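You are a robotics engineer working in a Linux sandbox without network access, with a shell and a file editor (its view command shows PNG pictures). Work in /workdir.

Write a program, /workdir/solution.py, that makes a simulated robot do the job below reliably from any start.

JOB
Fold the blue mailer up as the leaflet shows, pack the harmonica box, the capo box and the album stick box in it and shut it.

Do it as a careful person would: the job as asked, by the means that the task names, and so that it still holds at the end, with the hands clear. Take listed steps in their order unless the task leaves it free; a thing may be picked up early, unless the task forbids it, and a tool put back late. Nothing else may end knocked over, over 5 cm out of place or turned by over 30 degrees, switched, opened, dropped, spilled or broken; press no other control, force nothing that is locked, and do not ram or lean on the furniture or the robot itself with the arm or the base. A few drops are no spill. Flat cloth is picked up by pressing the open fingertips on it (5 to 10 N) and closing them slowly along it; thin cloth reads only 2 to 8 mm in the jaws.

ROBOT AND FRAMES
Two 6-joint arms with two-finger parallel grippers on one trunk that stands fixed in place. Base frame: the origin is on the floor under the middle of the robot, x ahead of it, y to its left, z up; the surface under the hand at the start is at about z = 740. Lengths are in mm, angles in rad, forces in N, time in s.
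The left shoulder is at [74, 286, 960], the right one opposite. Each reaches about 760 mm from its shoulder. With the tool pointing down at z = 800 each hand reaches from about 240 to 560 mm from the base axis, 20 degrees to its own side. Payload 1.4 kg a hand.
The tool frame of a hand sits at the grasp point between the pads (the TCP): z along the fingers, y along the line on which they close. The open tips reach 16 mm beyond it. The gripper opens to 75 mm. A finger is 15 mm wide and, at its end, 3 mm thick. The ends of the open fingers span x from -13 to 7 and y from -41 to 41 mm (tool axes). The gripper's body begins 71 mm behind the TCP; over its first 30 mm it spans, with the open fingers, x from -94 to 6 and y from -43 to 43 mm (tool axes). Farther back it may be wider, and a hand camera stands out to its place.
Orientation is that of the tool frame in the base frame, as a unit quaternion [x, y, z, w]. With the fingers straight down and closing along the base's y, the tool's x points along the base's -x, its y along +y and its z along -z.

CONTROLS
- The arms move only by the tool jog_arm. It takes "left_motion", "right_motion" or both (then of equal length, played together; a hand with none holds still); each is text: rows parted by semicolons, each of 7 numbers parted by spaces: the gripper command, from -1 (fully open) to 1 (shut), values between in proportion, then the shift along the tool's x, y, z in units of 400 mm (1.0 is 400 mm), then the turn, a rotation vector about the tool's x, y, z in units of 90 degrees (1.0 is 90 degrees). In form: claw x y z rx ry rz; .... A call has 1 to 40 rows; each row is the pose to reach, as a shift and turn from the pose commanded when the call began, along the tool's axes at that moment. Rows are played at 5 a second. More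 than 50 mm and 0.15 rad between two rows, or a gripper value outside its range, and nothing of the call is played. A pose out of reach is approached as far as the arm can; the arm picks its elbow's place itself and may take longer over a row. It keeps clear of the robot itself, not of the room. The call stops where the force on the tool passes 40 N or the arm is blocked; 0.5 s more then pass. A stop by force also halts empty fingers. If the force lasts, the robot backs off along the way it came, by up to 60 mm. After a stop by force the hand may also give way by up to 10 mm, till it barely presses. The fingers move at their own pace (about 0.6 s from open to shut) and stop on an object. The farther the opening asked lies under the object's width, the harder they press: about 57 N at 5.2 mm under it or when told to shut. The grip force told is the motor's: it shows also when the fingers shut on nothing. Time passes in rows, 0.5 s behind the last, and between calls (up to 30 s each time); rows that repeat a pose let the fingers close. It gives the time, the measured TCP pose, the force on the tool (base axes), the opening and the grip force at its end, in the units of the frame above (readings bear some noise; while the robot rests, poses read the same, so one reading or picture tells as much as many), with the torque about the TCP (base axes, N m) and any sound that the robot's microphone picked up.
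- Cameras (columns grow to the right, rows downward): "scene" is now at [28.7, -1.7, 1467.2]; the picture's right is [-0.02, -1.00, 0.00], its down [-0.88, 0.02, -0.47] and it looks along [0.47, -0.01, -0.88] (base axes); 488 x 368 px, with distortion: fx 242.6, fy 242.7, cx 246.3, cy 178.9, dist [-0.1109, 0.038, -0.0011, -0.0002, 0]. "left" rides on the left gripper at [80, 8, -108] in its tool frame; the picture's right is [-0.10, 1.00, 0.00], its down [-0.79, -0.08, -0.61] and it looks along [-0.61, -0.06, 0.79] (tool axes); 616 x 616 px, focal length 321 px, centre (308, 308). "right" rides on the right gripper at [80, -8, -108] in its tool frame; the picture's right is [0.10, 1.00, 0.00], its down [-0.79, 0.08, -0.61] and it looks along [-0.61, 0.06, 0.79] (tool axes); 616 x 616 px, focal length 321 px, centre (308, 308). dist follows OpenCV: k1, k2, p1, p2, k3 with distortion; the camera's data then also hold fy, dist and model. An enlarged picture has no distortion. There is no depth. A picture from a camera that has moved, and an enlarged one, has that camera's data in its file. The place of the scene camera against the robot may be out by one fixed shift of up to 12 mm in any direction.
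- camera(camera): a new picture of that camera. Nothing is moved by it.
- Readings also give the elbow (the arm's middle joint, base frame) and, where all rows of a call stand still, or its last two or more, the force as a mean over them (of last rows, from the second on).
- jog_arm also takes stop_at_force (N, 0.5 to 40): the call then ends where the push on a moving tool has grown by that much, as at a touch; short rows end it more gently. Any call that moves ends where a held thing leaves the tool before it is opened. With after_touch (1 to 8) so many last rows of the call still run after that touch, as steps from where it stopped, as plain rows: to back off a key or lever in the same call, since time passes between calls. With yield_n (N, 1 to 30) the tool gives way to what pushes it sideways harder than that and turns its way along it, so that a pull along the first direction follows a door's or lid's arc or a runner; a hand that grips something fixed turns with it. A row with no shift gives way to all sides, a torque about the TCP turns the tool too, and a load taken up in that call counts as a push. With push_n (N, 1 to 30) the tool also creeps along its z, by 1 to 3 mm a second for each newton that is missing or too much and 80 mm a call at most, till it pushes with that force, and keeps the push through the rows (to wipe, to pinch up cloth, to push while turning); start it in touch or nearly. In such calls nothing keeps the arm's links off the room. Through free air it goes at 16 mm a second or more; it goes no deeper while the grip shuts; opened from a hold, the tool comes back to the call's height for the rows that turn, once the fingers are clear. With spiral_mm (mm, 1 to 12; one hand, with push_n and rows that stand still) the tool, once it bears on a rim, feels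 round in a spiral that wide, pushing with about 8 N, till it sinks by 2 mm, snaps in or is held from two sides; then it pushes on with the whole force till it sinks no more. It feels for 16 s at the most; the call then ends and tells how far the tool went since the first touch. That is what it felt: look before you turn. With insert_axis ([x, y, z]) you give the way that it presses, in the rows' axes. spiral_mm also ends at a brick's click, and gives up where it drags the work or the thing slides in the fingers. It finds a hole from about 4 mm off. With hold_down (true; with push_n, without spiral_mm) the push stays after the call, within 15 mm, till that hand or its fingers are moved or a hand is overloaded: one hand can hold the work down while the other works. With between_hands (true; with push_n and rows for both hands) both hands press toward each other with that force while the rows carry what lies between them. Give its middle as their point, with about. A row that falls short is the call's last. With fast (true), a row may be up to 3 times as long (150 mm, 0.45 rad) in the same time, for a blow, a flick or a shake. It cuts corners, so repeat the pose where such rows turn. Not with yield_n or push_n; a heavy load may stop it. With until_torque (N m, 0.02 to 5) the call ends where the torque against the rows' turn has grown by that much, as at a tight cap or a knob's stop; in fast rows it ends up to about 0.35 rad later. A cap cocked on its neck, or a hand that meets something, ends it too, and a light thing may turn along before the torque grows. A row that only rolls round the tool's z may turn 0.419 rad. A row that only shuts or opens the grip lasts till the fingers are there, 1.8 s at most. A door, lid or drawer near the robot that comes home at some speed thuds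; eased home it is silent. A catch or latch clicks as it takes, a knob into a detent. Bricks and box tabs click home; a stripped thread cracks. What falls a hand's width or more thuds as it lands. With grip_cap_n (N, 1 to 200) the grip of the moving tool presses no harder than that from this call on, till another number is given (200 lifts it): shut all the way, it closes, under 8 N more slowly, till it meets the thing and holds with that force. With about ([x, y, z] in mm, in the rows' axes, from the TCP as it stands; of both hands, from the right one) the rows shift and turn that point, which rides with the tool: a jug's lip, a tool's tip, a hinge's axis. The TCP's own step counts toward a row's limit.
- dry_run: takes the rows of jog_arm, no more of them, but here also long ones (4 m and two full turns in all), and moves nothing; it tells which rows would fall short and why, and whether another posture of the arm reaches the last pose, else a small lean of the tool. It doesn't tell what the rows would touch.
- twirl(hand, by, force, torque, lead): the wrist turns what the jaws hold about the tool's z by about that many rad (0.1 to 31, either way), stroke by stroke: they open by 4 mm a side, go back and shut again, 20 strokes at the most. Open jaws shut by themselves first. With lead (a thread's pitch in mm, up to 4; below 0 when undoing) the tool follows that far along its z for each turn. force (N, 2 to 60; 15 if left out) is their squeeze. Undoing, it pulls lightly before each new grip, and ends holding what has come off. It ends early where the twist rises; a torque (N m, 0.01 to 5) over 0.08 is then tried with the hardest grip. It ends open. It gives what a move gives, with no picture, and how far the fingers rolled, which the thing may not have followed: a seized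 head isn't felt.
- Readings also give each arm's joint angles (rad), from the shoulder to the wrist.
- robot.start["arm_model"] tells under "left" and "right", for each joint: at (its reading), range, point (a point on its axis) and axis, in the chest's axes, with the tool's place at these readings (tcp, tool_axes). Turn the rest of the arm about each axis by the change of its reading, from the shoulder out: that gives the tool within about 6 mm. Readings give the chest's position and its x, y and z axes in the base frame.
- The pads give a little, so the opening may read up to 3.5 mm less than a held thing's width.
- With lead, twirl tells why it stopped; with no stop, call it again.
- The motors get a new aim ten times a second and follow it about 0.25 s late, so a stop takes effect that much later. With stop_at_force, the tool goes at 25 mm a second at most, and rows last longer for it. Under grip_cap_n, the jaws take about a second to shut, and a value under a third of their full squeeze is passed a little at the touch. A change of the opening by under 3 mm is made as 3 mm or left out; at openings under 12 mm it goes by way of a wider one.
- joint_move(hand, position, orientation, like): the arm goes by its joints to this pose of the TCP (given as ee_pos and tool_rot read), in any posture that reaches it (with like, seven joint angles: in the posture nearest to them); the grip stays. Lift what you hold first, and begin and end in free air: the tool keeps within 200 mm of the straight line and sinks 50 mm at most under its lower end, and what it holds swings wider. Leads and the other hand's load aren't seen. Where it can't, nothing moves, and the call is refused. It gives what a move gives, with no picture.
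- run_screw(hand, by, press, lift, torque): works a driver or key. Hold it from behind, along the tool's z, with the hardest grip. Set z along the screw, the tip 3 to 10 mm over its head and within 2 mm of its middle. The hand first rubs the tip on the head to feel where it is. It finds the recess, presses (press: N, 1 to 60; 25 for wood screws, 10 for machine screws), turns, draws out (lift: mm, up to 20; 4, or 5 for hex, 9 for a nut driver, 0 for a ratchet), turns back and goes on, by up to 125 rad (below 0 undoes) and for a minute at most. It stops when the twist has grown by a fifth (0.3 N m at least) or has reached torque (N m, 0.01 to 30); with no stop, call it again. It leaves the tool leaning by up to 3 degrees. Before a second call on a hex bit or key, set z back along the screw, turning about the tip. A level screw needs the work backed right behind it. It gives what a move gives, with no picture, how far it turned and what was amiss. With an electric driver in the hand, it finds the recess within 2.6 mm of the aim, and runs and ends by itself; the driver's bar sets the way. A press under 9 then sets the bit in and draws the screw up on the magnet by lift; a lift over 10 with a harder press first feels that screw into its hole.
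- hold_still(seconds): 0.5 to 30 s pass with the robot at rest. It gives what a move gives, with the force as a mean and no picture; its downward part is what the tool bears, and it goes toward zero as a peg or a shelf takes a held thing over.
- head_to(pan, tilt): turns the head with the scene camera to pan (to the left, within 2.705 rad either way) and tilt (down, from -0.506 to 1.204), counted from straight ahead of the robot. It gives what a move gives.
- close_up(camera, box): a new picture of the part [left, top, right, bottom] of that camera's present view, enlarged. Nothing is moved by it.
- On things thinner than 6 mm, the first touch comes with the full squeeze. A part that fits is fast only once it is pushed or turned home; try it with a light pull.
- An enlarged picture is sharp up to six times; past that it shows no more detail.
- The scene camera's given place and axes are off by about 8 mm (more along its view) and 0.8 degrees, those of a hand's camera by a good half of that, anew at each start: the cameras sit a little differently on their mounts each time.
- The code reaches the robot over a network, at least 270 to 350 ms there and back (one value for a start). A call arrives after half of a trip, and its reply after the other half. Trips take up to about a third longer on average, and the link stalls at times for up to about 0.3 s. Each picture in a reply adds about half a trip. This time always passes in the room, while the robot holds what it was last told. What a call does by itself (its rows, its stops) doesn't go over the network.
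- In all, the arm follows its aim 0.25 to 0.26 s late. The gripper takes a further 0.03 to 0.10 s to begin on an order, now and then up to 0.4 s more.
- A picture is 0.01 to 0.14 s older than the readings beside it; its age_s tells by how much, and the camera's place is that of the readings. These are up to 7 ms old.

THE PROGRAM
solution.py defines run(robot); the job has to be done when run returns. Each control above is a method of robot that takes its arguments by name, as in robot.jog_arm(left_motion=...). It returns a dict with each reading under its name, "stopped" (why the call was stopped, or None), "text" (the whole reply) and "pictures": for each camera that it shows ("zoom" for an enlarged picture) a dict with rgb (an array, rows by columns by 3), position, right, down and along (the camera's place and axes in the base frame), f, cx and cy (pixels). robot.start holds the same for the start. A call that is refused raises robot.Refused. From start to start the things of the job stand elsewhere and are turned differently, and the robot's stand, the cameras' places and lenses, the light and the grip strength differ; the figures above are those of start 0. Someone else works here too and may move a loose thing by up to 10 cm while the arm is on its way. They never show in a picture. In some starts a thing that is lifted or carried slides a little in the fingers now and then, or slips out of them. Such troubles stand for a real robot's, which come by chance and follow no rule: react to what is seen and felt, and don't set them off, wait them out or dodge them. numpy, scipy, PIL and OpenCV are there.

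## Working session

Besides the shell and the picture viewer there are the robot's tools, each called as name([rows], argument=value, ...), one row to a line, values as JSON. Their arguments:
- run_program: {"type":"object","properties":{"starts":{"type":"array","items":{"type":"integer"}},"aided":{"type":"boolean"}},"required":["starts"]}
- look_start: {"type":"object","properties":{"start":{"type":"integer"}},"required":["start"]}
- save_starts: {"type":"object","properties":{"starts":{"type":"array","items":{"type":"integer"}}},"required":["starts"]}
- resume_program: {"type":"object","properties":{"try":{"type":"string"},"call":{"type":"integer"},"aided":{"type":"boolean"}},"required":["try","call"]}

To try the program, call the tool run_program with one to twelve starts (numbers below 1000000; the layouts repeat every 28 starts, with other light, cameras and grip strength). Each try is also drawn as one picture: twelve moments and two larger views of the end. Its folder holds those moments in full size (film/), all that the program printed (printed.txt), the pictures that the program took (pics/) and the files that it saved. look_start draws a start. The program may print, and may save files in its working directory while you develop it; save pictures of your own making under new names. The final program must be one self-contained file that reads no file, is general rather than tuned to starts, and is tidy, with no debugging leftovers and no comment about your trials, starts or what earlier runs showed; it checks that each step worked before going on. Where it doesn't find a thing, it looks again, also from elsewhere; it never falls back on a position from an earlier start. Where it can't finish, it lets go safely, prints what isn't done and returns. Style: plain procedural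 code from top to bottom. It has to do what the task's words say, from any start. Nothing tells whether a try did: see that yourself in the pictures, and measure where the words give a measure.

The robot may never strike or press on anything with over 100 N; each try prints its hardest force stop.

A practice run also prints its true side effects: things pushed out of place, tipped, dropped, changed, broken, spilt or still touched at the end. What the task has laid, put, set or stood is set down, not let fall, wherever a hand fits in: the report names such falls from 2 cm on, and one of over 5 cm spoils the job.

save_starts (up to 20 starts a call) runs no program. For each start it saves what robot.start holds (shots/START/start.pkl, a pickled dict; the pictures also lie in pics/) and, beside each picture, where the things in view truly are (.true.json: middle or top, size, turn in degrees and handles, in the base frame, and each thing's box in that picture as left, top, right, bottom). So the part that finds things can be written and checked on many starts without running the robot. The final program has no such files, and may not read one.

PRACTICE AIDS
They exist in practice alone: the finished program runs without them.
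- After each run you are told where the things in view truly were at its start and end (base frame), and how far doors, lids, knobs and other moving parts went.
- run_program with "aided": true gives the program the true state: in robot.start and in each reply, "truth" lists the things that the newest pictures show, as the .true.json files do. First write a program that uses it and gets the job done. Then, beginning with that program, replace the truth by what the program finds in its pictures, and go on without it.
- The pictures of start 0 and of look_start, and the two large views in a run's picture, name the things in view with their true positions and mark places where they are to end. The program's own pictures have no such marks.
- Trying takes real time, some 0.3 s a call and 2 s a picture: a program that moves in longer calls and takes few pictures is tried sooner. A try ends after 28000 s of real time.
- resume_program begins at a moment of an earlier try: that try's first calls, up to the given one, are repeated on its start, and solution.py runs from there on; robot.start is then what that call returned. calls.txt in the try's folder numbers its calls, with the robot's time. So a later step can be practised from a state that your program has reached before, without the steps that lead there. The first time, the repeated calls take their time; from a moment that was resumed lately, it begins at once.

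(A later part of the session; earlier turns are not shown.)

```bash
cd /workdir && cat src/ab_card.py src/g_main.py; cat dbg.py
```

```text
# ---------------------------------------------------------------- the mailer

CARD = 2.8


def card_panels():
    """Each panel's parent, a point on its crease, the way out from it and its outline on the flat blank."""
    panels = {
        "floor": (None, None, None, [(-103.3, -59), (103.3, -59), (103.3, 59), (-103.3, 59)]),
        "front": ("floor", (0, -59), (0, -1), [(-100.5, -131.8), (100.5, -131.8), (100.5, -59), (-100.5, -59)]),
        "back": ("floor", (0, 59), (0, 1), [(-100.5, 59), (100.5, 59), (100.5, 131.8), (-100.5, 131.8)]),
        "lid": ("back", (0, 131.8), (0, 1), [(-92.3, 131.8), (92.3, 131.8), (92.3, 245.5), (-92.3, 245.5)]),
        "flap": ("lid", (0, 245.5), (0, 1), [(-87.2, 245.5), (87.2, 245.5), (87.2, 289), (81, 304.5), (65, 310.9),
                                             (-65, 310.9), (-81, 304.5), (-87.2, 289)]),
    }
    for side, s in SIDE_OF.items():
        def mirrored(outline, t=1):
            return [(s * u, t * v) for u, v in outline][::s * t]

        ear = [(100, 62), (151, 62), (154.4, 66), (154.4, 114.2), (130, 127.9), (100, 130)]
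        wing = [(92.1, 133.5), (110, 137.8), (125.8, 146.5), (135.9, 155.2), (145.6, 166.6), (155, 181.6), (155, 215.7),
                (92.1, 238.4)]
        panels.update({
            side + " front ear": ("front", (s * 100, -95), (s, 0), mirrored(ear, -1)),
            side + " back ear": ("back", (s * 100, 95), (s, 0), mirrored(ear)),
            side + " outer": ("floor", (s * 103.3, 0), (s, 0),
                              mirrored([(103.3, -60.2), (176.4, -60.2), (176.4, 60.2), (103.3, 60.2)])),
            side + " top": (side + " outer", (s * 176.4, 0), (s, 0),
                            mirrored([(176.4, -56.3), (183.2, -56), (183.2, 56), (176.4, 56.3)])),
            side + " inner": (side + " top", (s * 183.2, 0), (s, 0),
                              mirrored([(183.2, -56), (253.3, -53), (253.3, 53), (183.2, 56)])),
            side + " wing": ("lid", (s * 92.1, 190), (s, 0), mirrored(wing)),
        })
    return panels


PANELS = card_panels()


def folded(name, points, folds):
    """Where points (u, v, height over the mid-plane) of a panel of the flat blank lie with these folds made."""
    points = np.asarray(points, float)
    while name != "floor":
        parent, crease, out, _ = PANELS[name]
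        crease = np.array([*crease, 0.0])
        points = (points - crease) @ turn([out[1], -out[0], 0], folds.get(name, 0.0)).T + crease
        name = parent
    return points + CARD / 2 * UP


# ---------------------------------------------------------------- the job

WORK_AT = {"right": np.array([420.0, 170.0, -85.0]), "left": np.array([435.0, 90.0, -92.0])}


def far_from(goal, by=10):
    return np.abs((goal - STATE["mailer"]) * [1, 1, 3]).max() > by


def give_first_bends():
    """Loosen the panels that are lifted later, sliding the blank to where the hands reach them."""
    needs = {name: lambda poses, name=name: np.max(list(ways_to_loosen(poses, name).values()), axis=0) for name in FLIPS}
    needs["back"] = lambda poses: np.minimum(spare_to_lift_back_wall(poses), np.maximum(*(spare_for_inner_wall(poses, h) for h in HANDS)))
    shifts, slid = dict.fromkeys(FLIPS, 1.0), 0
    for _ in range(24):
        look(*(name for name in FLIPS if fold(name)))
        left = [name for name in FLIPS if fold(name) < 9]
        ready = [name for name in left if needs[name](STATE["mailer"][None])[0] > 0]
        for jobs in filter(None, (left + ["back"], ready, left, left[:1] + ["back"], left[:1])):
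            goal, spare = choose_pose([needs[job] for job in jobs])
            if spare > 0:
                break
        here = min(need(STATE["mailer"][None])[0] for need in (room_to_spare, *(needs[job] for job in jobs)))
        if here < 4 and spare > here + 4 + 3 * slid and far_from(goal, 7) and slid < 3:
            slide_flat(goal, SLIDE_SPOTS)
            park(*HANDS)
            slid += 1
        elif not left:
            return
        else:
            shifts[jobs[0]] = loosen(jobs[0], shifts[jobs[0]])
            slid = 0
    raise Trouble("the panels did not keep a first bend")


def overbent(name, aim, least, step, most):
    """Fold with `step`, farther each time, till the fold keeps at least this angle."""
    for top in np.minimum(aim + np.arange(3) * 7, most):
        if fold(name) >= least:
            return
        step(top)
        look(name)
    if fold(name) < least - 8:
        raise Trouble(f"the {name} fold does not stay")


def stand_where(*needs, liked=WORK_AT["right"]):
    """Carry the mailer by an inner wall to where there is room for these needs."""
    def carriable(poses):
        spares = np.array([spare_for_inner_wall(poses, hand) for hand in HANDS])
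        return np.r_[np.inf, np.minimum(spares[:, 1:], spares[:, :1]).max(0) + 5]

    for _ in range(3):
        goal = choose_pose([carriable, *needs], liked)[0]
        if not far_from(goal):
            return
        carry_by_side(goal)
        look()


def fold_walls():
    def front(poses):
        return np.min([spare_for_front_wall(poses), *(spare_for_hold(poses, hand) for hand in HANDS)], axis=0)

    def lift_back(top):
        if fold("back") < 15:
            give_first_bends()
        lift_back_wall(top)

    def raise_back(top):
        together = choose_pose([spare_for_back_wall, front], WORK_AT["right"])[1] > 0
        stand_where(spare_for_back_wall, *([front] if together else []))
        raise_back_wall(top)

    def raise_front(top):
        stand_where(front)
        raise_front_wall(top)

    overbent("back", 92, 42, lift_back, 98)
    if fold("front") < 50:
        overbent("back", 150, 78, raise_back, 156)
    overbent("front", 140, 76, raise_front, 150)
    stand_where(lambda poses: spare_for_hold(poses, "right"), liked=None)


def fold_ears(hand):
    for end in ("back", "front"):
        def step(top):
            hold_with(other(hand), lambda poses: spare_for_ears(poses, hand), WORK_AT[hand])
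            fold_ear(hand, end, top)

        overbent(f"{hand} {end} ear", 140, 79, step, 150)


def lock_side(hand):
    def hold():
        hold_with(other(hand), lambda poses: spare_for_side(poses, hand), WORK_AT[hand])

    parts = [f"{hand} {part}" for part in ("outer", "top", "inner")]
    hold()
    if hand == "right" and fold("back") < 85:
        right_back_wall()
    for top in (-14, -24, -34):
        if hand == "left" and fold("left wing") > 6:
            flatten_wing(top)
            look("left wing")
    for _ in range(5):
        if fold(hand + " outer") < 30:
            raise_side(hand)
            look(hand + " outer", hand + " inner")
        elif roll_side(hand):
            STATE["folds"].update(dict.fromkeys([*parts, hand + " front ear", hand + " back ear"], 90))
            return
        else:
            STATE["folds"].update(zip(parts, (51, 37, 77)))
            look(hand + " outer")
        hold()
    raise Trouble(f"the {hand} side's tabs did not click home")


def pack():
    """Put each box into its berth, and look whether it is there."""
    STATE["packing"] = True
    for _ in range(14):
        park(*HANDS)
        look()
        left = unpacked()
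        if not left:
            return
        let_hold_go()
        lying = {name: box for name in left if (box := search_table(name))}
        if not lying:
            continue
        name, box = next(iter(lying.items()))
        if spare_for_packing(STATE["mailer"][None], name, box)[0] < 2:
            needs = [lambda poses, name=name: spare_for_packing(poses, name, lying[name]) for name in lying]
            needs = needs if choose_pose(needs)[1] > 4 else needs[:1]
            if far_from(choose_pose(needs)[0]):
                hold_with("right", lambda poses: np.min([need(poses) for need in needs], axis=0))
                let_hold_go()
                look()
        sighted = sight_box(name, box)
        if sighted and pick_box(*sighted):
            place_box(name, sighted[0])
        STATE.pop("set down at", None)
    raise Trouble(f"the {left[0]} box did not get into the mailer")


def fold_wings():
    for hand in HANDS:
        def step(top):
            hold_with(other(hand), lambda poses: spare_for_wing(poses, hand), WORK_AT[hand])
            fold_wing(hand, top)

        overbent(hand + " wing", 156, 86, step, 166)


def shut():
    def spare(poses):
        return np.minimum(spare_for_flap(poses), np.maximum(*(spare_for_lid(poses, hand) for hand in HANDS)))

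    hold_with("left", spare)
    let_hold_go()
    look()
    overbent("flap", 108, 52, fold_flap, 114)
    for _ in range(4):
        shut_lid(max(HANDS, key=lambda hand: spare_for_lid(STATE["mailer"][None], hand)[0]))
        see_lid()
        if fold("lid") > 86:
            return
        look("flap")
    raise Trouble("the lid does not stay shut")


def let_go():
    """Set down what is held, open the hands and take them out of the way."""
    if "set down at" in STATE and opening("right") > 10:
        spot = (*STATE.pop("set down at"), None)
        travel_clear({"right": (solve("right", *raised(spot, OVER_WING)[:2])[0], STATE["right"]["grip"])}, 0)
        move(right=[raised(spot, 20), raised(spot, 0)], step=12)
        move(right=(None, None, OPEN), rest=4)
    let_hold_go()
    for hand in HANDS:
        if np.abs(STATE[hand]["goal"] - PARKED).max() > 0.05:
            move(**{hand: (None, None, min(opening(hand) + 15, OPEN), np.zeros(3))}, rest=3)
            rise(hand)
            park(hand)
    if "tones" in STATE:
        look()


STEPS = [
    ("finding the flat mailer", survey),
    ("raising the front and back walls", fold_walls),
    ("folding the left ears in", lambda: fold_ears("left")),
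    ("folding the right ears in", lambda: fold_ears("right")),
    ("locking the right side", lambda: lock_side("right")),
    ("locking the left side", lambda: lock_side("left")),
    ("packing the boxes", pack),
    ("folding the lid's wings", fold_wings),
    ("shutting the lid", shut),
]


def attempt(robot, action):
    """Do something; gives what went wrong, or None."""
    try:
        return action()
    except (Trouble, robot.Refused) as trouble:
        return trouble


def run(robot):
    begin(robot)
    for done, (_, step) in enumerate(STEPS):
        for _ in range(3):
            trouble = attempt(robot, step)
            if trouble is None:
                break
            attempt(robot, let_go)
        else:
            print(f"Stopped: {trouble}. Not done: " + ", ".join(name for name, _ in STEPS[done:]) + ".")
            return
    print("The mailer is folded, packed and shut.")


# ======== practice only
import pickle, base64, zlib, traceback, time
np.set_printoptions(precision=1, suppress=True, linewidth=220)
DBG = {'n': 0, 'out': [], 'truth': {}, 'log': [], 'views': []}
_call = call
def say(*a):
    DBG['out'].append(f"[{DBG['n']}] " + ' '.join(('%.1f' % x if isinstance(x, (float, np.floating)) else str(x)) for x in a))
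def call(name, **kw):
    r = _call(name, **kw); DBG['n'] += 1
    if r.get('truth'): DBG['truth'] = {t['name']: t for t in r['truth']}
    for l in r['text'].split('\n'):
        if not l.startswith(('left_', 'right_', 'chest', 'head', 'clock', 'taken', 'left joints', 'right joints','stops so far')) and name not in ('close_up', 'camera'): say('  >>', l[:200])
    if r.get('stopped'): say('  >> STOP', r['stopped'])
    DBG['log'].append((DBG['n'], name, {h: (joints(h), STATE[h]['sent'], STATE[h]['goal'], opening(h)) for h in HANDS if h in STATE}, r.get('truth'), np.array(STATE.get('mailer',0)), {h: np.array(STATE['reading'].get(h+'_mean force',STATE['reading'][h+'_ft_force'])) for h in HANDS}))
    return r
_scene_view, _hand_view = scene_view, hand_view
def keep(v):
    ok, b = cv2.imencode('.png', v['rgb'])
    DBG['views'].append(dict({k: x for k, x in v.items() if k != 'rgb'}, png=b, n=DBG['n'], truth=dict(DBG['truth']), mailer=np.array(STATE.get('mailer', 0)), folds=dict(STATE.get('folds', {})), arms={h: (true_chain(h, joints(h)), opening(h)) for h in HANDS}))
    return v
def scene_view(points=None): return keep(_scene_view(points))
def hand_view(hand): return keep(_hand_view(hand))
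def local(p):
    x, y, yaw = STATE['mailer']; return (np.asarray(p, float) - [x, y, TABLE]) @ turn(UP, yaw)
def true_mailer():
    T = DBG['truth']
    if 'blue mailer' not in T: return None
    b = T['blue mailer']; m = np.array([b['centre'][0], b['centre'][1], b['yaw']])
    if 'true0' not in STATE: STATE['true0'] = (m, np.array(STATE['mailer']))
    t0, m0 = STATE['true0']
    d = turn(UP, m0[2] - t0[2])[:2, :2] @ (m[:2] - t0[:2])
    return np.r_[m0[:2] + d, m0[2] + m[2] - t0[2]]
def ang(only=None):
    T = DBG['truth']; s = ' '.join(f"{k}={t['now']:.0f}" for k, t in sorted((''.join(w[0] for w in n[12:].split()), t) for n, t in T.items() if 'now' in t) if abs(t['now']) > 0.5 and (only is None or k in only))
    m = true_mailer()
    if m is not None:
        b = T['blue mailer']; d = np.r_[local([m[0], m[1], 0])[:2], m[2] - STATE['mailer'][2]]
        if np.abs(d).max() > 1.4 or b['tilt']: s += f" | off {d.round().astype(int)} tilt {b['tilt']} z{b['centre'][2]:.0f}"
    return s
def tip(h):
    p, R = pose(h); return local(p + R @ TIP)
def rp(h, *tag):
    p, R = pose(h); pa, Ra = aim(h); r = STATE['reading']
    F = np.array(r.get(h + '_mean force', r[h + '_ft_force'])) @ turn(UP, STATE['mailer'][2])
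    m = STATE.pop('miss', 0)
    say(*tag, h[0], 'tip', tip(h), 'err', local(p + R @ TIP) - local(pa + Ra @ TIP), 'F', F.round().astype(int), f"op {opening(h):.0f}", ('MISS %.0f' % m) if m > 1 else '', '|', ang())
def mark(name):
    st = {k: v for k, v in STATE.items() if k not in ('robot', 'reading')}
    st['scene'] = {k: v for k, v in st['scene'].items() if k != 'rgb'}
    pickle.dump((DBG['n'], st), open(f'mark_{name}.pkl', 'wb')); say('MARK', name)
def snap(u=0, v=0, z=30, r=130):
    return scene_view(place([[u + a * r, v + b * r * .7, z] for a in (-1, 1) for b in (-1, 1)]))
def run(robot):
    try:
        if RESUME:
            DBG['n'], st = pickle.loads(zlib.decompress(base64.b64decode(RESUME)))
            STATE.clear(); STATE.update(st); STATE.update(robot=robot, reading=robot.start)
            for h in HANDS: STATE[h].setdefault('usual',np.array([STATE[h]['play'],STATE[h]['bias']])); STATE[h].setdefault('presses with',TIP)
            call('hold_still', seconds=0.5)
        else:
            begin(robot)
        experiment()
    except BaseException:
        say(traceback.format_exc()); print(traceback.format_exc()[-600:])
    finally:
        open('out.txt', 'w').write('\n'.join(DBG['out']) + '\n')
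        pickle.dump((DBG['log'], DBG['views']), open('log.pkl', 'wb'))
def ftip(h,f):
    p,R=pose(h); return local(p+R@(TIP+[0,f*(opening(h)/2+1),0]))
def upd():
    m=true_mailer()
    if m is not None: STATE['mailer']=m
def now(n): return DBG['truth'].get('blue mailer '+n,{}).get('now',-99)
_rise=rise
def rise(*hands,**k):
    if STATE.get('verbose'):
        for h in hands: rp(h,'before rise')
    _rise(*hands,**k)

_lack=lack
def lack(h):
    l=_lack(h)
    if STATE.get('verbose'):
        say('   ',h[0],'tip',tip(h).round().astype(int),'lack',(l@turn(UP,STATE['mailer'][2])).round().astype(int),'ff',STATE[h]['force']@turn(UP,STATE['mailer'][2]),'op %.0f'%opening(h),ang(STATE['verbose']) if h==STATE.get('vh',h) else '')
    return l
FN={'front wall':'front','back wall':'back','lid':'lid','tuck flap':'flap'}
for _s in ('left','right'):
    FN.update({f'{_s} front ear':f'{_s} front ear',f'{_s} back ear':f'{_s} back ear',f'{_s} outer wall':f'{_s} outer',f'{_s} wall top':f'{_s} top',f'{_s} inner wall':f'{_s} inner',f'{_s} lid wing':f'{_s} wing'})
_call2=call
def call(name,**kw):
    r=_call2(name,**kw)
    for t in r.get('truth') or []:
        if 'now' in t and t['name'][12:] in FN: STATE.setdefault('seen',{})[FN[t['name'][12:]]]=t['now']
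    return r
def upd():
    m=true_mailer()
    if m is not None: STATE['mailer']=m
    STATE['folds']=dict(STATE.get('seen',{}))
def need(ok,what):
    if not ok: raise Trouble(what)
def ang(only=None):
    T = DBG['truth']; s = ' '.join(f"{k}={t['now']:.0f}" for k, t in sorted((''.join(w[0] for w in n[12:].split()), t) for n, t in T.items() if 'now' in t) if (abs(t['now']) > 2.5 if only is None else k in only))
    m = true_mailer()
    if m is not None:
        b = T['blue mailer']; d = np.r_[local([m[0], m[1], 0])[:2], m[2] - STATE['mailer'][2]]
        if np.abs(d).max() > 1.9 or b['tilt']: s += f" | off {d.round().astype(int)} tilt {b['tilt']}"
    return s

_look,_fit=look,fit_mailer
def short(n): return ''.join(w[0] for w in n.split()) if ' ' in n else n
def fit_mailer(view,ranges,slack):
    q=_fit(view,ranges,slack); m=true_mailer(); seen=STATE.get('seen',{})
    DBG['views'][-1].update(ranges=ranges,fit=(np.array(STATE['mailer']),dict(STATE['folds']),q),seen=dict(seen),true=m,joints2={h:joints(h) for h in HANDS})
    M=STATE['mailer']
    say('look q=%.1f (%.0f,%.0f,%.0f)'%(q,M[0],M[1],M[2]+90),'err',(M-m) if m is not None else '?',' '.join('%s=%.0f%+.0f'%(short(k),seen.get(k,0),fold(k)-seen.get(k,0)) for k in ranges))
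    return q
def traced(name,marks=False):
    f=globals()[name]
    def g(*a,**k):
        if marks: mark(f"{name}_{DBG['n']}")
        say('==',name,*[x for x in a if not callable(x) and not isinstance(x,dict) and np.size(x)<4],'t=%.0f'%STATE['reading']['clock'])
        r=f(*a,**k); m=STATE.pop('miss',0)
        say('  end',name,fold('lid') if name=='see_lid' else '',r if isinstance(r,(bool,float,list,np.floating,np.bool_)) else '','MISS %.0f'%m if m>2 else '',ang()); return r
    globals()[name]=g
for _n in ('slide_flat','loosen','lift_back_wall','raise_back_wall','carry_by_side','raise_front_wall','take_hold','fold_ear','right_back_wall','raise_side','roll_side','carry','fold_wing','fold_flap','shut_lid','pick_box','place_box','flatten_wing','sight_box','unpacked','see_lid'):
    if _n in globals(): traced(_n)

def boxes():
    out=[]
    for n in SIZES:
        t=DBG['truth'].get(n+' box')
        if t:
            c=np.array(t['centre'],float)
            if 'true0' in STATE:
                t0,m0=STATE['true0']; c[:2]=m0[:2]+turn(UP,m0[2]-t0[2])[:2,:2]@(c[:2]-t0[:2]); y=t['yaw']+m0[2]-t0[2]
            else: y=t['yaw']
            out.append(f"{n[:4]} {local(c).round().astype(int)} y{(y-STATE['mailer'][2]+90)%180-90:.0f} t{t['tilt']}")
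    return ' | '.join(out)
_see=see_in_jaws
def see_in_jaws(name,box):
    b=box['held'].copy(); _see(name,box); say('held',b,'->',box['held'],'op',opening('right'),boxes())
_place=place_box
def place_box(name,box):
    _place(name,box); say('placed',boxes())
_sight=sight_box
def sight_box(name,box):
    r=_sight(name,box); say('sighted',r and local(r[0]['middle']),r and (r[0]['heading']-STATE['mailer'][2]+90)%180-90,boxes()); return r
```

```bash
cd /workdir && cat src/a_arm.py
```

```text
"""Fold the blue mailer, pack the three boxes and shut it.

Lengths are in mm and angles in degrees unless a name says otherwise.  The mailer's
frame has its origin on the table under the middle of the floor panel, u to the
right along its long side, v toward its back wall and z up.
"""
import cv2
import numpy as np
from scipy.ndimage import map_coordinates
from scipy.optimize import least_squares
from scipy.spatial import cKDTree
from scipy.spatial.distance import cdist
from scipy.spatial.transform import Rotation

TABLE = 740.0
PLATE_FRONT, PLATE_TOP = 165.0, 866.0  # the robot's plate under its shoulders
HANDS = ("left", "right")
SIDE_OF = {"left": -1, "right": 1}
JOINTS = [0, 1, 3, 4, 5, 6]
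OPEN = 75.0
TIP = np.array([1.0, 0.0, 16.0])
PALM = np.array([6.0, 0.0, -71.0])
WRIST = np.array([-44.1, 0.0, -166.3])
UP = np.array([0.0, 0.0, 1.0])
STIFFNESS = np.array([80.0, 80.0, 80.0, 12.0, 12.0, 12.0])  # N m per rad
SAG = np.array([0.0, 1.0, 2.1, 7.3, 14.0, 2.0]) / 1000  # rad per N m, beyond the readings
PLAY = np.array([7, 22, 13, 12, 12, 11]) / 1000  # rad by which friction holds each joint back
BACKLASH = np.array([2.9, 1.3, 0.4, 0.3, 0.3, 1.1]) / 1000  # rad
PARKED = np.array([-0.65, 0.15, 1.6, 1.3, 1.57, -0.5])
STATE = {}


class Trouble(Exception):
    """A step of the job could not be done."""


# ---------------------------------------------------------------- geometry

def unit(v):
    v = np.asarray(v, float)
    return v / np.linalg.norm(v)


def spin(vector):
    """Rotation matrix of a rotation vector in radians."""
    return cv2.Rodrigues(np.asarray(vector, float))[0]


def spin_of(matrix):
    """Rotation vector of a rotation matrix."""
    return Rotation.from_matrix(matrix).as_rotvec()


def turn(axis, degrees):
    return spin(unit(axis) * np.radians(degrees))


def sin(degrees):
    return np.sin(np.radians(degrees))


def cos(degrees):
    return np.cos(np.radians(degrees))


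def axes(pointing, closing):
    """Tool axes with the fingers along `pointing` and the jaws closing along `closing`."""
    z = unit(pointing)
    y = unit(np.asarray(closing, float) - z * np.dot(closing, z))
    return np.column_stack([np.cross(y, z), y, z])


# ---------------------------------------------------------------- the arms

def call(name, **arguments):
    reply = getattr(STATE["robot"], name)(**arguments)
    if "left_ee_pos" in reply:
        STATE["reading"] = reply
        STATE["clicks"] += sum(line.count("click") for line in reply["text"].splitlines() if line.startswith("heard"))
    return reply


def motors(hand):
    return np.array(STATE["reading"][hand + "_joint angles"])[JOINTS]


def joints(hand):
    return motors(hand) - BACKLASH * STATE[hand]["way"]


def opening(hand):
    return STATE["reading"][hand + "_opening"]


def set_up_arm(hand, start):
    model = start["arm_model"][hand]
    chest = np.array(start["chest position"])
    axis = np.array(model["axis"])[JOINTS]
    arm = STATE[hand] = {
        "at": np.array(model["at"])[JOINTS],
        "range": np.array(model["range"])[JOINTS],
        "point": np.array(model["point"])[JOINTS] + chest,
        "axis": axis / np.linalg.norm(axis, axis=1)[:, None],
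        "tcp": np.array(model["tcp"]) + chest,
        "tool": Rotation.from_matrix(np.array(model["tool_axes"]).T).as_matrix(),
        "errors": np.zeros(18),
        "usual": np.array([PLAY, np.zeros(6)]),
        "play": PLAY,
        "bias": np.zeros(6),
        "way": np.zeros(6),
        "grip": OPEN,
        "force": np.zeros(3),
        "lags": [],
        "presses with": TIP,
    }
    arm.update(goal=motors(hand), sent=motors(hand))


def chain(hand, q):
    """Tool pose, joint points and joint axes as the motors' readings give them."""
    arm = STATE[hand]
    rotation, shift, points, directions = np.eye(3), np.zeros(3), [], []
    for point, axis, angle in zip(arm["point"], arm["axis"], q - arm["at"]):
        points.append(rotation @ point + shift)
        directions.append(rotation @ axis)
        step = spin(axis * angle)
        shift = shift + rotation @ (point - step @ point)
        rotation = rotation @ step
    return rotation @ arm["tcp"] + shift, rotation @ arm["tool"], np.array(points), np.array(directions)


def true_chain(hand, q, errors=None):
    """The same with the arm's sag and its calibrated joint offsets and mounting error."""
    errors = STATE[hand]["errors"] if errors is None else errors
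    p, tool, points, directions = chain(hand, q + errors[:6])
    arms = 1.2 * (p + tool @ [-35, 0, -110] - points)  # kg mm about each joint
    arms[1:3] += 0.95 * points[3] + 0.45 * points[2] - 1.4 * points[1:3]
    arms[1] += 0.6 * (points[2] - points[1])
    sag = (SAG * 0.00981 * (arms[:, 0] * directions[:, 1] - arms[:, 1] * directions[:, 0]))[:, None] * directions
    p, tool = p + np.cross(sag, p - points).sum(0), spin(sag.sum(0)) @ tool
    lean, foot = spin(errors[9:12]), points[0]
    return (lean @ (p - foot) + foot + errors[6:9], lean @ tool,
            (points - foot) @ lean.T + foot + errors[6:9], directions @ lean.T)


def pose(hand):
    """Where the tool is now."""
    return true_chain(hand, joints(hand))[:2]


def aim(hand):
    """Where the tool was last asked to be."""
    return true_chain(hand, STATE[hand]["goal"])[:2]


def rough_angles(hand, p, tool):
    """Joint angles for arrays of tool poses in closed form, and how many mm of reach they leave to spare."""
    arm, side = STATE[hand], SIDE_OF[hand]
    x, y, z = (p + tool @ WRIST - arm["errors"][6:9] - arm["point"][0]).T
    azimuth = np.arctan2(y, x)
    pitch, yaw, roll = (Rotation.from_rotvec(-azimuth[:, None] * UP) * Rotation.from_matrix(tool)).as_euler("YXZ").T
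    pitch %= 2 * np.pi
    out, high = np.hypot(x, y) - 20 - 74 * np.sin(pitch), z - 41 - 74 * np.cos(pitch)
    span = np.hypot(out, high)
    bend = np.arccos(np.clip((span ** 2 - 264 ** 2 - 252.2 ** 2) / (2 * 264 * 252.2), -1, 0.99))
    shoulder = np.arctan2(out, high) - np.arctan2(252.2 * np.sin(bend), 264 + 252.2 * np.cos(bend))
    q = np.column_stack([side * azimuth, shoulder, bend + 0.24, pitch - shoulder - bend - 0.24,
                         np.pi / 2 + side * yaw, side * roll]) - arm["errors"][:6]
    to_limits = np.minimum(q - arm["range"][:, 0], arm["range"][:, 1] - q).min(1)
    return q, np.minimum(514 - span, 150 * (to_limits - 0.04))


def solve(hand, p, tool, q=None, margin=0.04):
    """Joint angles for a tool pose, and by how many mm they miss it."""
    low, high = STATE[hand]["range"].T + [[margin], [-margin]]
    low[2] = 0.33
    q = np.clip(rough_angles(hand, p[None], tool[None])[0][0] if q is None else q, low, high)
    for _ in range(40):
        at, now, points, directions = true_chain(hand, q)
        miss = np.r_[p - at, 100 * spin_of(tool @ now.T)]
        if np.linalg.norm(miss) < 0.05:
            break
        jacobian = np.vstack([np.cross(directions, at - points).T, 100 * directions.T])
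        step = np.linalg.solve(jacobian.T @ jacobian + 20 * np.eye(6), jacobian.T @ miss)
        free = ~(((q <= low) & (step < 0)) | ((q >= high) & (step > 0)))
        if not free.all():
            jacobian = jacobian * free
            step = np.linalg.solve(jacobian.T @ jacobian + 20 * np.eye(6), jacobian.T @ miss)
        if np.abs(step).max() < 1e-4:
            break
        q = np.clip(q + step * min(1, 0.4 / np.abs(step).max()), low, high)
    return q, np.linalg.norm(miss)


def swing(hand, q):
    """Go by the joints; this also tells the robot's own aim afresh."""
    arm = STATE[hand]
    p, tool = chain(hand, q)[:2]
    call("joint_move", hand=hand, position=p.tolist(),
         orientation=Rotation.from_matrix(tool).as_quat().tolist(), like=np.insert(q, 2, 0).tolist())
    arm.update(goal=q.copy(), sent=q.copy(), way=np.zeros(6), force=np.zeros(3))


def take_up_aims(reply, moving):
    """After a call that was cut short, start afresh from where the arms are; a hand that held on presses again."""
    for hand in HANDS:
        if "commanded pose is now the measured one" in reply["text"]:
            STATE[hand].update(sent=motors(hand), way=np.zeros(6))
            if hand in moving:
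                STATE[hand].update(goal=joints(hand), force=np.zeros(3))
        elif hand in moving:
            swing(hand, motors(hand))
    for hand in HANDS:
        arm = STATE[hand]
        if hand not in moving and arm["force"].any():
            play({hand: [(arm["goal"], arm["grip"], arm["force"])]})


def in_short_steps(aims):
    """Aims of (joint angles, opening) for one hand or both, with as many put between them as a row's limits need."""
    aims = {hand: [(STATE[hand]["sent"], None), *part] for hand, part in aims.items()}
    rows = {hand: [] for hand in aims}
    for k in range(1, len(next(iter(aims.values())))):
        parts = 1
        for hand in aims:
            (p0, tool0), (p1, tool1) = (chain(hand, aims[hand][i][0])[:2] for i in (k - 1, k))
            need = max(np.linalg.norm(p1 - p0) / 44, np.linalg.norm(spin_of(tool0.T @ tool1)) / 0.135)
            parts = max(parts, int(np.ceil(need)))
        for hand in aims:
            (q0, _), (q1, grip) = aims[hand][k - 1:k + 1]
            rows[hand] += [(q0 + (q1 - q0) * (i + 1) / parts, grip) for i in range(parts)]
    return rows


def send(aims, **options):
    """Play aims of (joint angles, opening) for one hand or both; True if all were played."""
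    rows = in_short_steps(aims)
    count = len(next(iter(rows.values())))
    for first in range(0, count, 40):
        motions = {}
        for hand, part in rows.items():
            p0, tool0 = chain(hand, STATE[hand]["sent"])[:2]
            lines = []
            for q, grip in part[first:first + 40]:
                p, tool = chain(hand, q)[:2]
                row = [1 - 2 * grip / OPEN, *(tool0.T @ (p - p0) / 400), *(spin_of(tool0.T @ tool) / (np.pi / 2))]
                lines.append(" ".join("%.5f" % x for x in row))
            motions[hand + "_motion"] = ";".join(lines)
            STATE[hand].update(sent=q, grip=grip)
        reply = call("jog_arm", **motions, **options)
        if reply["stopped"] or "out of reach" in reply["text"]:
            take_up_aims(reply, rows)
            return False
    return True


def levers(hand, q):
    """How far the point that presses goes for each radian of each joint, and the joints' axes."""
    p, tool, points, directions = true_chain(hand, q)
    return np.cross(directions, p + tool @ STATE[hand]["presses with"] - points), directions


def strain(hand, q, force):
    """How far the joints' aims must lie beyond them for the fingertips to give this force.

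    The force is cut down where the tool would trail its aim so far that the arm counts as blocked.
    """
    if not force.any():
        return np.zeros(6)
    lever, directions = levers(hand, q)
    give = lever @ force / 1000 / STIFFNESS
    trails = np.linalg.norm(give @ lever) - 2.2 * np.linalg.norm(force)
    return give * min(1, 0.27 / np.linalg.norm(give @ directions), 54 / max(trails, 1))


def play(paths, rest=2, **options):
    """Follow paths of (joint angles, opening, force), leading each joint by its friction play."""
    aims = {hand: [] for hand in paths}
    for hand, path in paths.items():
        arm = STATE[hand]
        for q, grip, force in path:
            way = np.clip(arm["way"] + (q - arm["goal"]) / 0.002, -1, 1)
            led = q + strain(hand, q, force) + way * arm["play"] + arm["bias"]
            aims[hand].append((np.clip(led, arm["range"][:, 0] + 0.01, arm["range"][:, 1] - 0.01), grip))
            arm.update(goal=q, way=way, force=force)
    return send({hand: part + part[-1:] * rest for hand, part in aims.items()}, **options)


def move(left=None, right=None, step=35.0, rest=2, **options):
    """Go in straight lines through waypoints (place, axes, opening, force); None keeps a value."""
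    ways = {hand: way if isinstance(way, list) else [way]
            for hand, way in zip(HANDS, (left, right)) if way is not None}
    last = {hand: (*aim(hand), STATE[hand]["grip"], STATE[hand]["force"]) for hand in ways}
    angles = {hand: STATE[hand]["goal"] for hand in ways}
    paths = {hand: [] for hand in ways}
    for k in range(max(len(way) for way in ways.values())):
        ahead, count = {}, 1
        for hand, way in ways.items():
            given = (*way[min(k, len(way) - 1)], None, None, None)
            ahead[hand] = [old if new is None else new for old, new in zip(last[hand], given)]
            shift = np.linalg.norm(ahead[hand][0] - last[hand][0])
            twist = np.linalg.norm(spin_of(last[hand][1].T @ ahead[hand][1]))
            press = np.linalg.norm(ahead[hand][3] - last[hand][3])
            count = max(count, int(np.ceil(max(shift / step, twist / 0.115, press / 4) - 0.02)))
        for hand in ways:
            (p0, tool0, _, force0), (p1, tool1, grip, force1) = last[hand], ahead[hand]
            twist = spin_of(tool0.T @ tool1)
            for share in np.arange(1, count + 1) / count:
                angles[hand], miss = solve(hand, p0 + (p1 - p0) * share, tool0 @ spin(twist * share), angles[hand])
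                STATE["miss"] = max(STATE.get("miss", 0), miss)
                paths[hand].append((angles[hand], min(grip, OPEN), force0 + (force1 - force0) * share))
        last = ahead
    return play(paths, rest, **options)


def lack(hand):
    """How far the fingertips are short of their aim."""
    (p, tool), (p_aim, tool_aim) = pose(hand), aim(hand)
    return p_aim - p + (tool_aim - tool) @ TIP


def follow(most=8.0, level=False, **ways):
    """Go through waypoints against a resistance, adding the force that it turns out to need.

    `most` limits that force; with `level` the push downward is left as it is given.
    """
    mask = np.array([1, 1, not level])
    extra = {hand: np.zeros(3) for hand in ways}
    for stage in zip(*ways.values()):
        if not move(**{hand: (*w[:3], w[3] + extra[hand]) for hand, w in zip(ways, stage)}, step=14, rest=1):
            return False
        for hand in ways:
            lever = levers(hand, STATE[hand]["goal"])[0]
            give = lever.T @ (lever / STIFFNESS[:, None]) / 1000
            extra[hand] += 0.7 * mask * np.linalg.solve(give + 0.5 * np.eye(3), mask * lack(hand))
            extra[hand] *= min(1, most / (np.linalg.norm(extra[hand]) + 1e-9))
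    return True


def travel(left=None, right=None, rest=2):
    """Go by the joints to (joint angles, opening), both hands together."""
    goals = {hand: goal for hand, goal in zip(HANDS, (left, right)) if goal is not None}
    for hand in goals:
        STATE[hand]["play"], STATE[hand]["bias"] = STATE[hand]["usual"].copy()
    count = 1 + int(max(np.abs(q - STATE[hand]["goal"]).max() for hand, (q, _) in goals.items()) / 0.09)
    return play({hand: [(STATE[hand]["goal"] + (q - STATE[hand]["goal"]) * (i + 1) / count, grip, np.zeros(3))
                        for i in range(count)] for hand, (q, grip) in goals.items()}, rest)


def settle(*hands, within=1.0, tries=3):
    """In free air, work off what the tools still lack of their aims, and lead the joints that much more from here on."""
    for attempt in range(tries + 1):
        rows = {}
        for hand in hands:
            arm = STATE[hand]
            short = np.clip(arm["goal"] - joints(hand), -0.02, 0.02)
            arm["play"] = np.clip(arm["play"] + arm["way"] * short / 2, 0, 0.05)
            arm["bias"] = np.clip(arm["bias"] + np.abs(arm["way"]) * short / 2, -0.03, 0.03)
            if np.linalg.norm(lack(hand)) > within and attempt < tries:
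                arm["way"] = np.where(np.abs(short) > 0.0015, np.sign(short), arm["way"])
                led = arm["goal"] + arm["way"] * arm["play"] + arm["bias"]
                rows[hand] = [(np.clip(led, arm["range"][:, 0] + 0.01, arm["range"][:, 1] - 0.01), arm["grip"])] * 3
        if not rows:
            return
        send(rows)
        hands = list(rows)


def note_lag(hand):
    """Learn the joints' friction play from where a free move has come to rest."""
    arm = STATE[hand]
    arm["lags"].append((arm["way"].copy(), arm["sent"] - joints(hand)))
    way, lag = (np.array(column) for column in zip(*arm["lags"]))
    for j in range(6):
        used = np.abs(way[:, j]) > 0.99
        rows = np.vstack([np.column_stack([way[used, j], np.ones(used.sum())]), [[0.5, 0], [0, 0.7]]])
        fit = np.linalg.lstsq(rows, np.r_[lag[used, j], 0.5 * PLAY[j], 0], rcond=None)[0]
        arm["usual"][:, j] = np.clip(fit, [0, -0.012], [0.04, 0.012])
```

```bash
cd /workdir && cat tl.py; cat tmp/sum.py; ls runs/066_start5; ls runs/066_start5/pics | tail -20; ls runs/066_start5/film
```

```text
# timeline: tl.py run a b [hands] [markrun mark]
from chk import *
run,a,b=sys.argv[1],int(sys.argv[2]),int(sys.argv[3]); hands=[h for h in HANDS if h[0] in (sys.argv[4] if len(sys.argv)>4 else 'lr')]
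start(0); L,V=loadrun(run)
if len(sys.argv)>5: loadmark(sys.argv[5],sys.argv[6])
else: loadmark(run,os.path.basename(sorted(glob.glob(rundir(run)+'/mark_*'),key=os.path.getmtime)[0])[5:-4]) if (os:=__import__('os')) else 0
t0,m0=STATE['true0']; folds={}; last={}; mm=None
for n,name,A,tr,m,*more in L:
    T={t['name']:t for t in tr or []}
    for k,t in T.items():
        if 'now' in t and k[12:] in NAMES: folds[NAMES[k[12:]]]=t['now']
    if 'blue mailer' in T:
        q=T['blue mailer']; x=np.array([*q['centre'][:2],q['yaw']]); d=turn(UP,m0[2]-t0[2])[:2,:2]@(x[:2]-t0[:2]); mm=np.r_[m0[:2]+d,m0[2]+x[2]-t0[2]]; tilt=q['tilt']
    if a<=n<=b and name not in ('camera','close_up'):
        STATE['mailer']=m; s=f'{n} off {np.r_[loc([*mm[:2],0])[:2],mm[2]-m[2]].round().astype(int)}{" t%d"%tilt if tilt else ""} '; STATE['mailer']=mm
        for h in hands:
            q,sent,goal,op=A[h]; p,R=true_chain(h,q)[:2]; pg,Rg=true_chain(h,goal)[:2]
            if np.abs(q-PARKED).max()<0.1: continue
            tips=[loc(p+R@(TIP+[0,f*op/2,0])) for f in ((1,-1) if op>4 else (0,))]
            s+=f'| {h[0]} '+' '.join('(%.0f %.0f %.1f)'%tuple(t) for t in tips)+' op%.0f lack'%op+'(%.0f %.0f %.0f) '%tuple((pg+Rg@TIP-p-R@TIP)@turn(UP,mm[2]))
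            if more: s+='F(%.0f %.0f %.0f) '%tuple(more[0][h]@turn(UP,mm[2]))
        s+=' '.join(f"{''.join(w[0] for w in k.split()) if ' ' in k else k}={v:.0f}" for k,v in folds.items() if abs(v-last.get(k,0))>1.5)
        last.update({k:v for k,v in folds.items() if abs(v-last.get(k,0))>1.5}); print(s)
    elif n<a: last=dict(folds)
import sys,re,glob
for d in sorted(glob.glob(f'/workdir/runs/{sys.argv[1]}_start*'),key=lambda d:int(d.split('start')[-1])):
    if len(sys.argv)>2 and int(d.split('start')[-1]) not in eval(sys.argv[2]): continue
    try: L=open(d+'/out.txt').read().split('\n')
    except Exception: print(d,'no log'); continue
    o=[]
    AB={'slide_flat':'S','loosen':'f','lift_back_wall':'LB','raise_back_wall':'RB','carry_by_side':'CS','raise_front_wall':'RF','take_hold':'h','fold_ear':'e','right_back_wall':'rb','raise_side':'rs','roll_side':'ROLL','carry':'c','fold_wing':'W','fold_flap':'FL','shut_lid':'LID','pick_box':'pick','place_box':'put','flatten_wing':'fw','sight_box':'s','unpacked':'u','see_lid':'see'}
    for l in L:
        n=l[1:l.find(']')]
        if m:=re.search(r'== (\w+) ?([a-z ]*)',l): o.append(AB[m[1]]+(''.join(w[0] for w in m[2].split()[:-1] if w!='t') if m[1] in('loosen','fold_ear') else ''))
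        elif 'STOP' in l: pass
        elif 'stopped in' in l and 'held thing left' not in l: o.append('!'+('blk' if 'blocked' in l else re.search(r'(\d+) N',l)[1]+'N' if ' N' in l else l[40:70])+'@'+n)
        elif 'out of reach' in l: o.append('!'+('meet' if 'meet' in l else 'reach')+'@'+n)
        elif 'TROUBLE' in l: o.append('['+l[:90]+']')
        elif 'heard' in l and 'click' not in l: o.append('!'+l[12:50])
        elif (m:=re.search(r'look q=([\d.]+)',l)) and float(m[1])>2.5: o.append('q%s'%m[1])
        elif m:=re.search(r'MISS (\d+)',l): o.append('miss'+m[1])
        if m:=re.search(r'end see_lid ([\d.]+)',l): o.append(m[1])
        if 'end pick_box False' in l or 'end roll_side False' in l: o.append('FAIL')
    print(d.split('/')[-1][4:],' '.join(o))
calls.txt
film
film.png
log.pkl
mark_cal.pkl
mark_lears.pkl
mark_lside.pkl
mark_packed.pkl
mark_rears.pkl
mark_rside.pkl
mark_shut.pkl
mark_walls.pkl
mark_wings.pkl
out.txt
pics
printed.txt
solution.py
832_zoom.json
832_zoom.png
837_zoom.json
837_zoom.png
851_zoom.json
851_zoom.png
858_zoom.json
858_zoom.png
879_zoom.json
879_zoom.png
885_zoom.json
885_zoom.png
890_zoom.json
890_zoom.png
911_zoom.json
911_zoom.png
937_zoom.json
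937_zoom.png
940_right.json
940_right.png
00_0s.png
01_49s.png
02_110s.png
03_196s.png
04_314s.png
05_492s.png
06_680s.png
07_890s.png
08_1097s.png
09_1352s.png
10_1667s.png
11_1951s.png
```

```bash
cd /workdir; for s in 3 5 10 6; do echo "== $s"; grep -v STOP runs/066_start$s/out.txt | sed -n '/MARK packed/,$p' | cut -c1-200 | head -32; done
```

```text
== 3
[896] MARK packed
[896] == take_hold right t=2051
[897] look q=0.0 (352,64,-26) err [-0.5 -2.3  0.1] lid=-0+1
[909]   end take_hold    bw=89 fw=89 lfe=90 liw=90 rbe=90 rfe=90 riw=90 row=90 rwt=90 | off [-3  0  1] tilt 0
[910] look q=0.0 (353,64,-25) err [-0.2 -2.7  0. ] lid=-0+2
[910] == carry right [440.  95. -90.] t=2075
[915]   end carry    bw=90 fw=89 lfe=90 liw=90 rbe=90 rfe=90 riw=90 row=90 rwt=89 | off [-3 -3  0] tilt 0
[917] look q=0.0 (438,97,0) err [ 0.9 -2.4 -0. ] lid=-1+2
[917] == fold_wing left 156 t=2087
[937]   end fold_wing    bw=89 fw=89 lfe=90 liw=90 rbe=90 rfe=90 riw=91 row=90 rwt=89 | off [-3 -1  0] tilt 0
[938] look q=0.0 (437,97,-0) err [ 0.8 -2.8 -0.7] lid=-2+1 lw=93+0
[942] == take_hold left t=2138
[943] look q=0.0 (438,98,-0) err [ 0.5 -1.8 -0.4] lid=-1+1 lw=93+1
[952]   end take_hold    bw=89 fw=89 lbe=90 lfe=90 liw=91 llw=93 low=90 lwt=89 rfe=90 riw=91
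[953] look q=0.0 (440,99,-0) err [ 0.3 -1.  -0.3] lid=-1+1 lw=93+0
[953] == carry left [420. 170. -85.] t=2157
[955]   end carry    bw=89 fw=89 lbe=90 lfe=90 liw=91 llw=93 low=90 lwt=89 rfe=90 riw=91 | off [ 0 -2  0] tilt 0
[957] look q=0.0 (419,170,5) err [ 1.1  0.1 -0.7] lid=-1+2 lw=93+0
[957] == fold_wing right 156 t=2164
[979]   end fold_wing    bw=89 fw=88 lbe=90 lfe=90 liw=91 llw=93 low=90 lwt=89 rfe=90 riw=91 | off [-1 -2  1] tilt 0
[980] look q=0.1 (418,171,4) err [ 0.8  0.6 -1.2] lid=-2+1 lw=93+0 rw=94-3
[980] MARK wings
[980] == carry left [430. 200. -90.] t=2209
[983]   end carry    bw=89 fw=89 lbe=90 lfe=90 liw=91 llw=93 low=90 lwt=89 rfe=90 riw=91
[985] look q=0.1 (430,199,1) err [ 1.6  0.2 -0.4] lid=-1+1 lw=93+0 rw=94-2
[990] look q=0.1 (430,198,1) err [ 1.7 -0.9 -0.5] lid=-1+1 lw=93+1 rw=94-1
[990] == fold_flap 108 t=2229
[1009]   end fold_flap    fw=89 lbe=90 lfe=90 liw=91 llw=93 low=90 lwt=89 tf=56 | off [-1  3  0] tilt 0
[1010] look q=0.0 (434,198,1) err [ 1.  -1.3 -0.1] lid=2+3 flap=56-2 lw=93+1 rw=94-1
[1010] == shut_lid left t=2277
[1036]   end shut_lid    fw=89 l=81 lbe=90 lfe=90 liw=91 llw=93 low=90 lwt=89 tf=97 | off [ 0 -5  2] tilt 0
[1036] == see_lid t=2330
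== 5
[729] MARK packed
[729] == take_hold right t=1643
[730] look q=0.0 (370,82,-25) err [ 1.5 -0.6 -0.1] lid=-0+3
[741]   end take_hold    bw=89 fw=89 lfe=90 liw=90 rbe=90 rfe=90 riw=90 row=90 rwt=89
[742] look q=0.8 (371,81,-25) err [ 1.2 -1.4  0.6] lid=-0+3
[742] == carry right [440.  95. -90.] t=1667
[747]   end carry    bw=90 fw=89 lfe=90 liw=90 rbe=90 rfe=90 riw=91 row=90 rwt=89
[749] look q=0.0 (441,94,-0) err [ 1.7 -0.8  0.1] lid=-1+3
[749] == fold_wing left 156 t=1679
[769]   end fold_wing    bw=89 fw=88 lfe=90 liw=90 rbe=90 rfe=90 riw=91 row=90 rwt=89
[770] look q=0.3 (440,93,-1) err [ 1.5 -0.9 -0.4] lid=-2+2 lw=93+0
[774] == take_hold left t=1732
[775] look q=0.0 (442,95,-1) err [ 1.8  0.1 -1. ] lid=-1+3 lw=93+1
[787]   end take_hold    bw=89 fw=89 lbe=90 lfe=90 liw=90 llw=93 low=90 lwt=89 rfe=90 riw=91 | off [1 1 0] tilt 1
[788] look q=0.0 (446,96,-3) err [ 2.6  2.  -1.4] lid=-1+4 lw=93+0
[788] == carry left [420. 170. -85.] t=1756
[793]   end carry    bw=89 fw=88 lbe=90 lfe=90 liw=90 llw=93 low=90 lwt=89 rfe=90 riw=91 | off [ 2 -4  2] tilt 0
[795] look q=0.0 (418,170,5) err [ 1.8  2.4 -1.6] lid=-1+4 lw=93+0
[795] == fold_wing right 156 t=1767
[815]   end fold_wing    bw=89 fw=87 lbe=90 lfe=90 liw=91 llw=93 low=90 lwt=89 rfe=90 riw=91
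[816] look q=0.1 (418,170,6) err [ 2.   1.5 -1.1] lid=-2+2 lw=93+0 rw=94-3
[816] MARK wings
[816] == carry left [410. 275. -85.] t=1810
[820]   end carry    bw=89 fw=88 lbe=90 lfe=90 liw=91 llw=93 low=90 lwt=89 rfe=90 riw=91 | off [ 2 -2  1] tilt 0
[822] look q=0.0 (411,274,6) err [ 2.8  1.3 -0.1] lid=-1+2 lw=93+0 rw=94-2
[827] look q=0.0 (411,274,6) err [ 2.7  1.1 -0. ] lid=-1+3 lw=93-1 rw=94-2
[827] == fold_flap 108 t=1832
[846]   end fold_flap    lbe=90 lfe=90 liw=91 llw=93 low=90 lwt=89 tf=55 | off [-2 10  1] tilt 0
[847] look q=0.0 (422,278,6) err [ 2.   1.1 -0.9] lid=2+5 flap=55-2 lw=93-1 rw=94-2
[847] == shut_lid left t=1882
[872]   end shut_lid    l=81 lbe=90 lfe=90 liw=91 llw=93 low=90 lwt=89 tf=98 | off [ 1 -8  1] tilt 0
[872] == see_lid t=1935
== 10
[678] MARK packed
[678] == take_hold right t=1494
[679] look q=0.0 (389,34,-31) err [ 0.8 -0.6  0.5] lid=-0+3
[691]   end take_hold    bw=89 fw=89 lfe=90 liw=90 rbe=90 rfe=90 riw=91 row=90 rwt=88
[692] look q=0.0 (389,34,-30) err [ 0.4 -0.8  0.9] lid=-0+3
[692] == carry right [440.  95. -90.] t=1518
[696]   end carry    bw=90 fw=89 lfe=90 liw=90 rbe=90 rfe=90 riw=91 row=90 rwt=88 | off [ 2 -1 -1] tilt 0
[698] look q=0.0 (441,93,-0) err [ 1.  -0.7  0.9] lid=-1+3
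[698] == fold_wing left 156 t=1528
[719]   end fold_wing    bw=89 fw=89 lfe=90 liw=90 rbe=90 rfe=90 riw=91 row=90 rwt=88
[720] look q=0.0 (441,93,-1) err [ 1.  -0.3 -0.6] lid=-2+2 lw=93+0
[724] == take_hold left t=1581
[725] look q=0.0 (441,94,-1) err [ 1.   0.3 -1. ] lid=-2+3 lw=93+1
[734]   end take_hold    bw=89 fw=89 lbe=90 lfe=90 liw=90 llw=93 low=90 lwt=89 rfe=90 riw=91 | off [ 1 -2  0] tilt 0
[735] look q=0.0 (441,95,-2) err [ 2.2  2.  -1.1] lid=-1+3 lw=93+0
[735] == carry left [420. 170. -85.] t=1600
[739]   end carry    bw=89 fw=89 lbe=90 lfe=90 liw=90 llw=93 low=90 lwt=89 rfe=90 riw=91 | off [ 2 -4  1] tilt 0
[741] look q=0.0 (417,170,5) err [ 1.1  2.4 -0.9] lid=-1+3 lw=93+0
[741] == fold_wing right 156 t=1610
[761]   end fold_wing    bw=89 fw=88 lbe=90 lfe=90 liw=90 llw=93 low=90 lwt=89 rfe=90 riw=92
[762] look q=0.1 (417,171,5) err [ 0.9  2.6 -0.6] lid=-2+2 lw=93+0 rw=93-3
[762] MARK wings
[762] == carry left [400. 245. -85.] t=1652
[766]   end carry    bw=89 fw=89 lbe=90 lfe=90 liw=90 llw=93 low=90 lwt=89 rfe=90 riw=92 | off [ 3 -1  1] tilt 0
[768] look q=0.0 (401,243,6) err [ 1.4  2.2 -0.3] lid=-1+3 lw=93+1 rw=93-2
[773] look q=0.0 (401,242,6) err [ 1.5  1.5 -0.1] lid=-1+3 lw=93-0 rw=93-1
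[773] == fold_flap 108 t=1672
[794]   end fold_flap    fw=89 lbe=90 lfe=90 liw=90 llw=93 low=90 lwt=89 tf=56 | off [1 4 0] tilt 0
[795] look q=0.0 (407,243,6) err [ 1.4  1.7 -0. ] lid=-0+5 flap=56-3 lw=93+0 rw=93-1
[795] == shut_lid left t=1722
[820]   end shut_lid    fw=89 l=91 lbe=90 lfe=90 liw=90 llw=92 low=90 lwt=89 tf=88 | off [ 1 -9  0] tilt 0
[820] == see_lid t=1775
== 6
[721] MARK packed
[721] == take_hold right t=1629
[722] look q=0.0 (358,67,-26) err [ 0.7 -0.4 -0.5] lid=0+3
[732]   end take_hold    bw=89 fw=89 lfe=90 liw=94 rbe=90 rfe=90 riw=89 row=90 rwt=91 | off [0 0 1] tilt 1
[733] look q=0.0 (359,67,-24) err [ 0.9 -0.7 -0.2] lid=-0+4
[733] == carry right [440.  95. -90.] t=1651
[736]   end carry    bw=89 fw=88 lfe=90 liw=94 rbe=90 rfe=90 riw=89 row=90 rwt=91 | off [ 0 -2  0] tilt 0
[738] look q=0.0 (438,96,0) err [ 1.6 -0.5  0.3] lid=-0+3
[738] == fold_wing left 156 t=1660
[759]   end fold_wing    bw=89 fw=88 lfe=90 liw=94 rbe=90 rfe=90 riw=89 row=90 rwt=91
[760] look q=0.0 (438,97,-0) err [ 1.1 -0.  -0.2] lid=-2+2 lw=93-0
[764] == take_hold left t=1714
[765] look q=0.0 (437,99,-1) err [ 1.   0.6 -0.6] lid=-1+3 lw=93+0
[778]   end take_hold    bw=89 fw=89 lbe=90 lfe=90 liw=94 llw=93 low=90 lwt=86 rfe=90 riw=89 | off [ 2 -3  0] tilt 1
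[779] look q=0.0 (435,100,-2) err [ 1.6  1.7 -1. ] lid=-1+4 lw=93+0
[779] == carry left [420. 170. -85.] t=1740
[784]   end carry    bw=89 fw=89 lbe=90 lfe=90 liw=94 llw=93 low=90 lwt=86 rfe=90 riw=89 | off [ 0 -2  2] tilt 0
[786] look q=0.0 (419,171,6) err [ 1.3  1.4 -1.1] lid=-1+3 lw=93+0
[786] == fold_wing right 156 t=1751
[808]   end fold_wing    bw=89 fw=89 lbe=90 lfe=90 liw=94 llw=93 low=90 lwt=86 rfe=90 riw=89
[809] look q=0.1 (419,171,7) err [ 1.1  1.1 -0.3] lid=-2+2 lw=93+0 rw=94-3
[809] MARK wings
[809] == carry left [460. 200. -90.] t=1798
[814]   end carry    bw=89 fw=90 lbe=90 lfe=90 liw=94 llw=93 low=90 lwt=86 rfe=90 riw=89 | off [ 2 -5  0] tilt 0
[816] look q=0.1 (457,200,-1) err [ 2.   1.8 -0.5] lid=-1+3 lw=93+0 rw=94-2
[821] look q=0.1 (458,199,-1) err [ 2.5  0.9 -0.5] lid=-1+3 lw=93+0 rw=94-1
[821] == fold_flap 108 t=1822
[839]   end fold_flap    fw=90 lbe=90 lfe=90 liw=94 llw=93 low=90 lwt=86 tf=60
[840] look q=0.0 (460,200,-0) err [ 2.1  1.2 -0.2] lid=-1+5 flap=60-3 lw=93+1 rw=94-1
[840] == shut_lid left t=1869
[867]   end shut_lid    fw=91 l=54 lbe=90 lfe=90 liw=94 llw=93 low=90 lwt=86 tf=64 | off [  0 -11   0] tilt 0
[867] == see_lid t=1926
```

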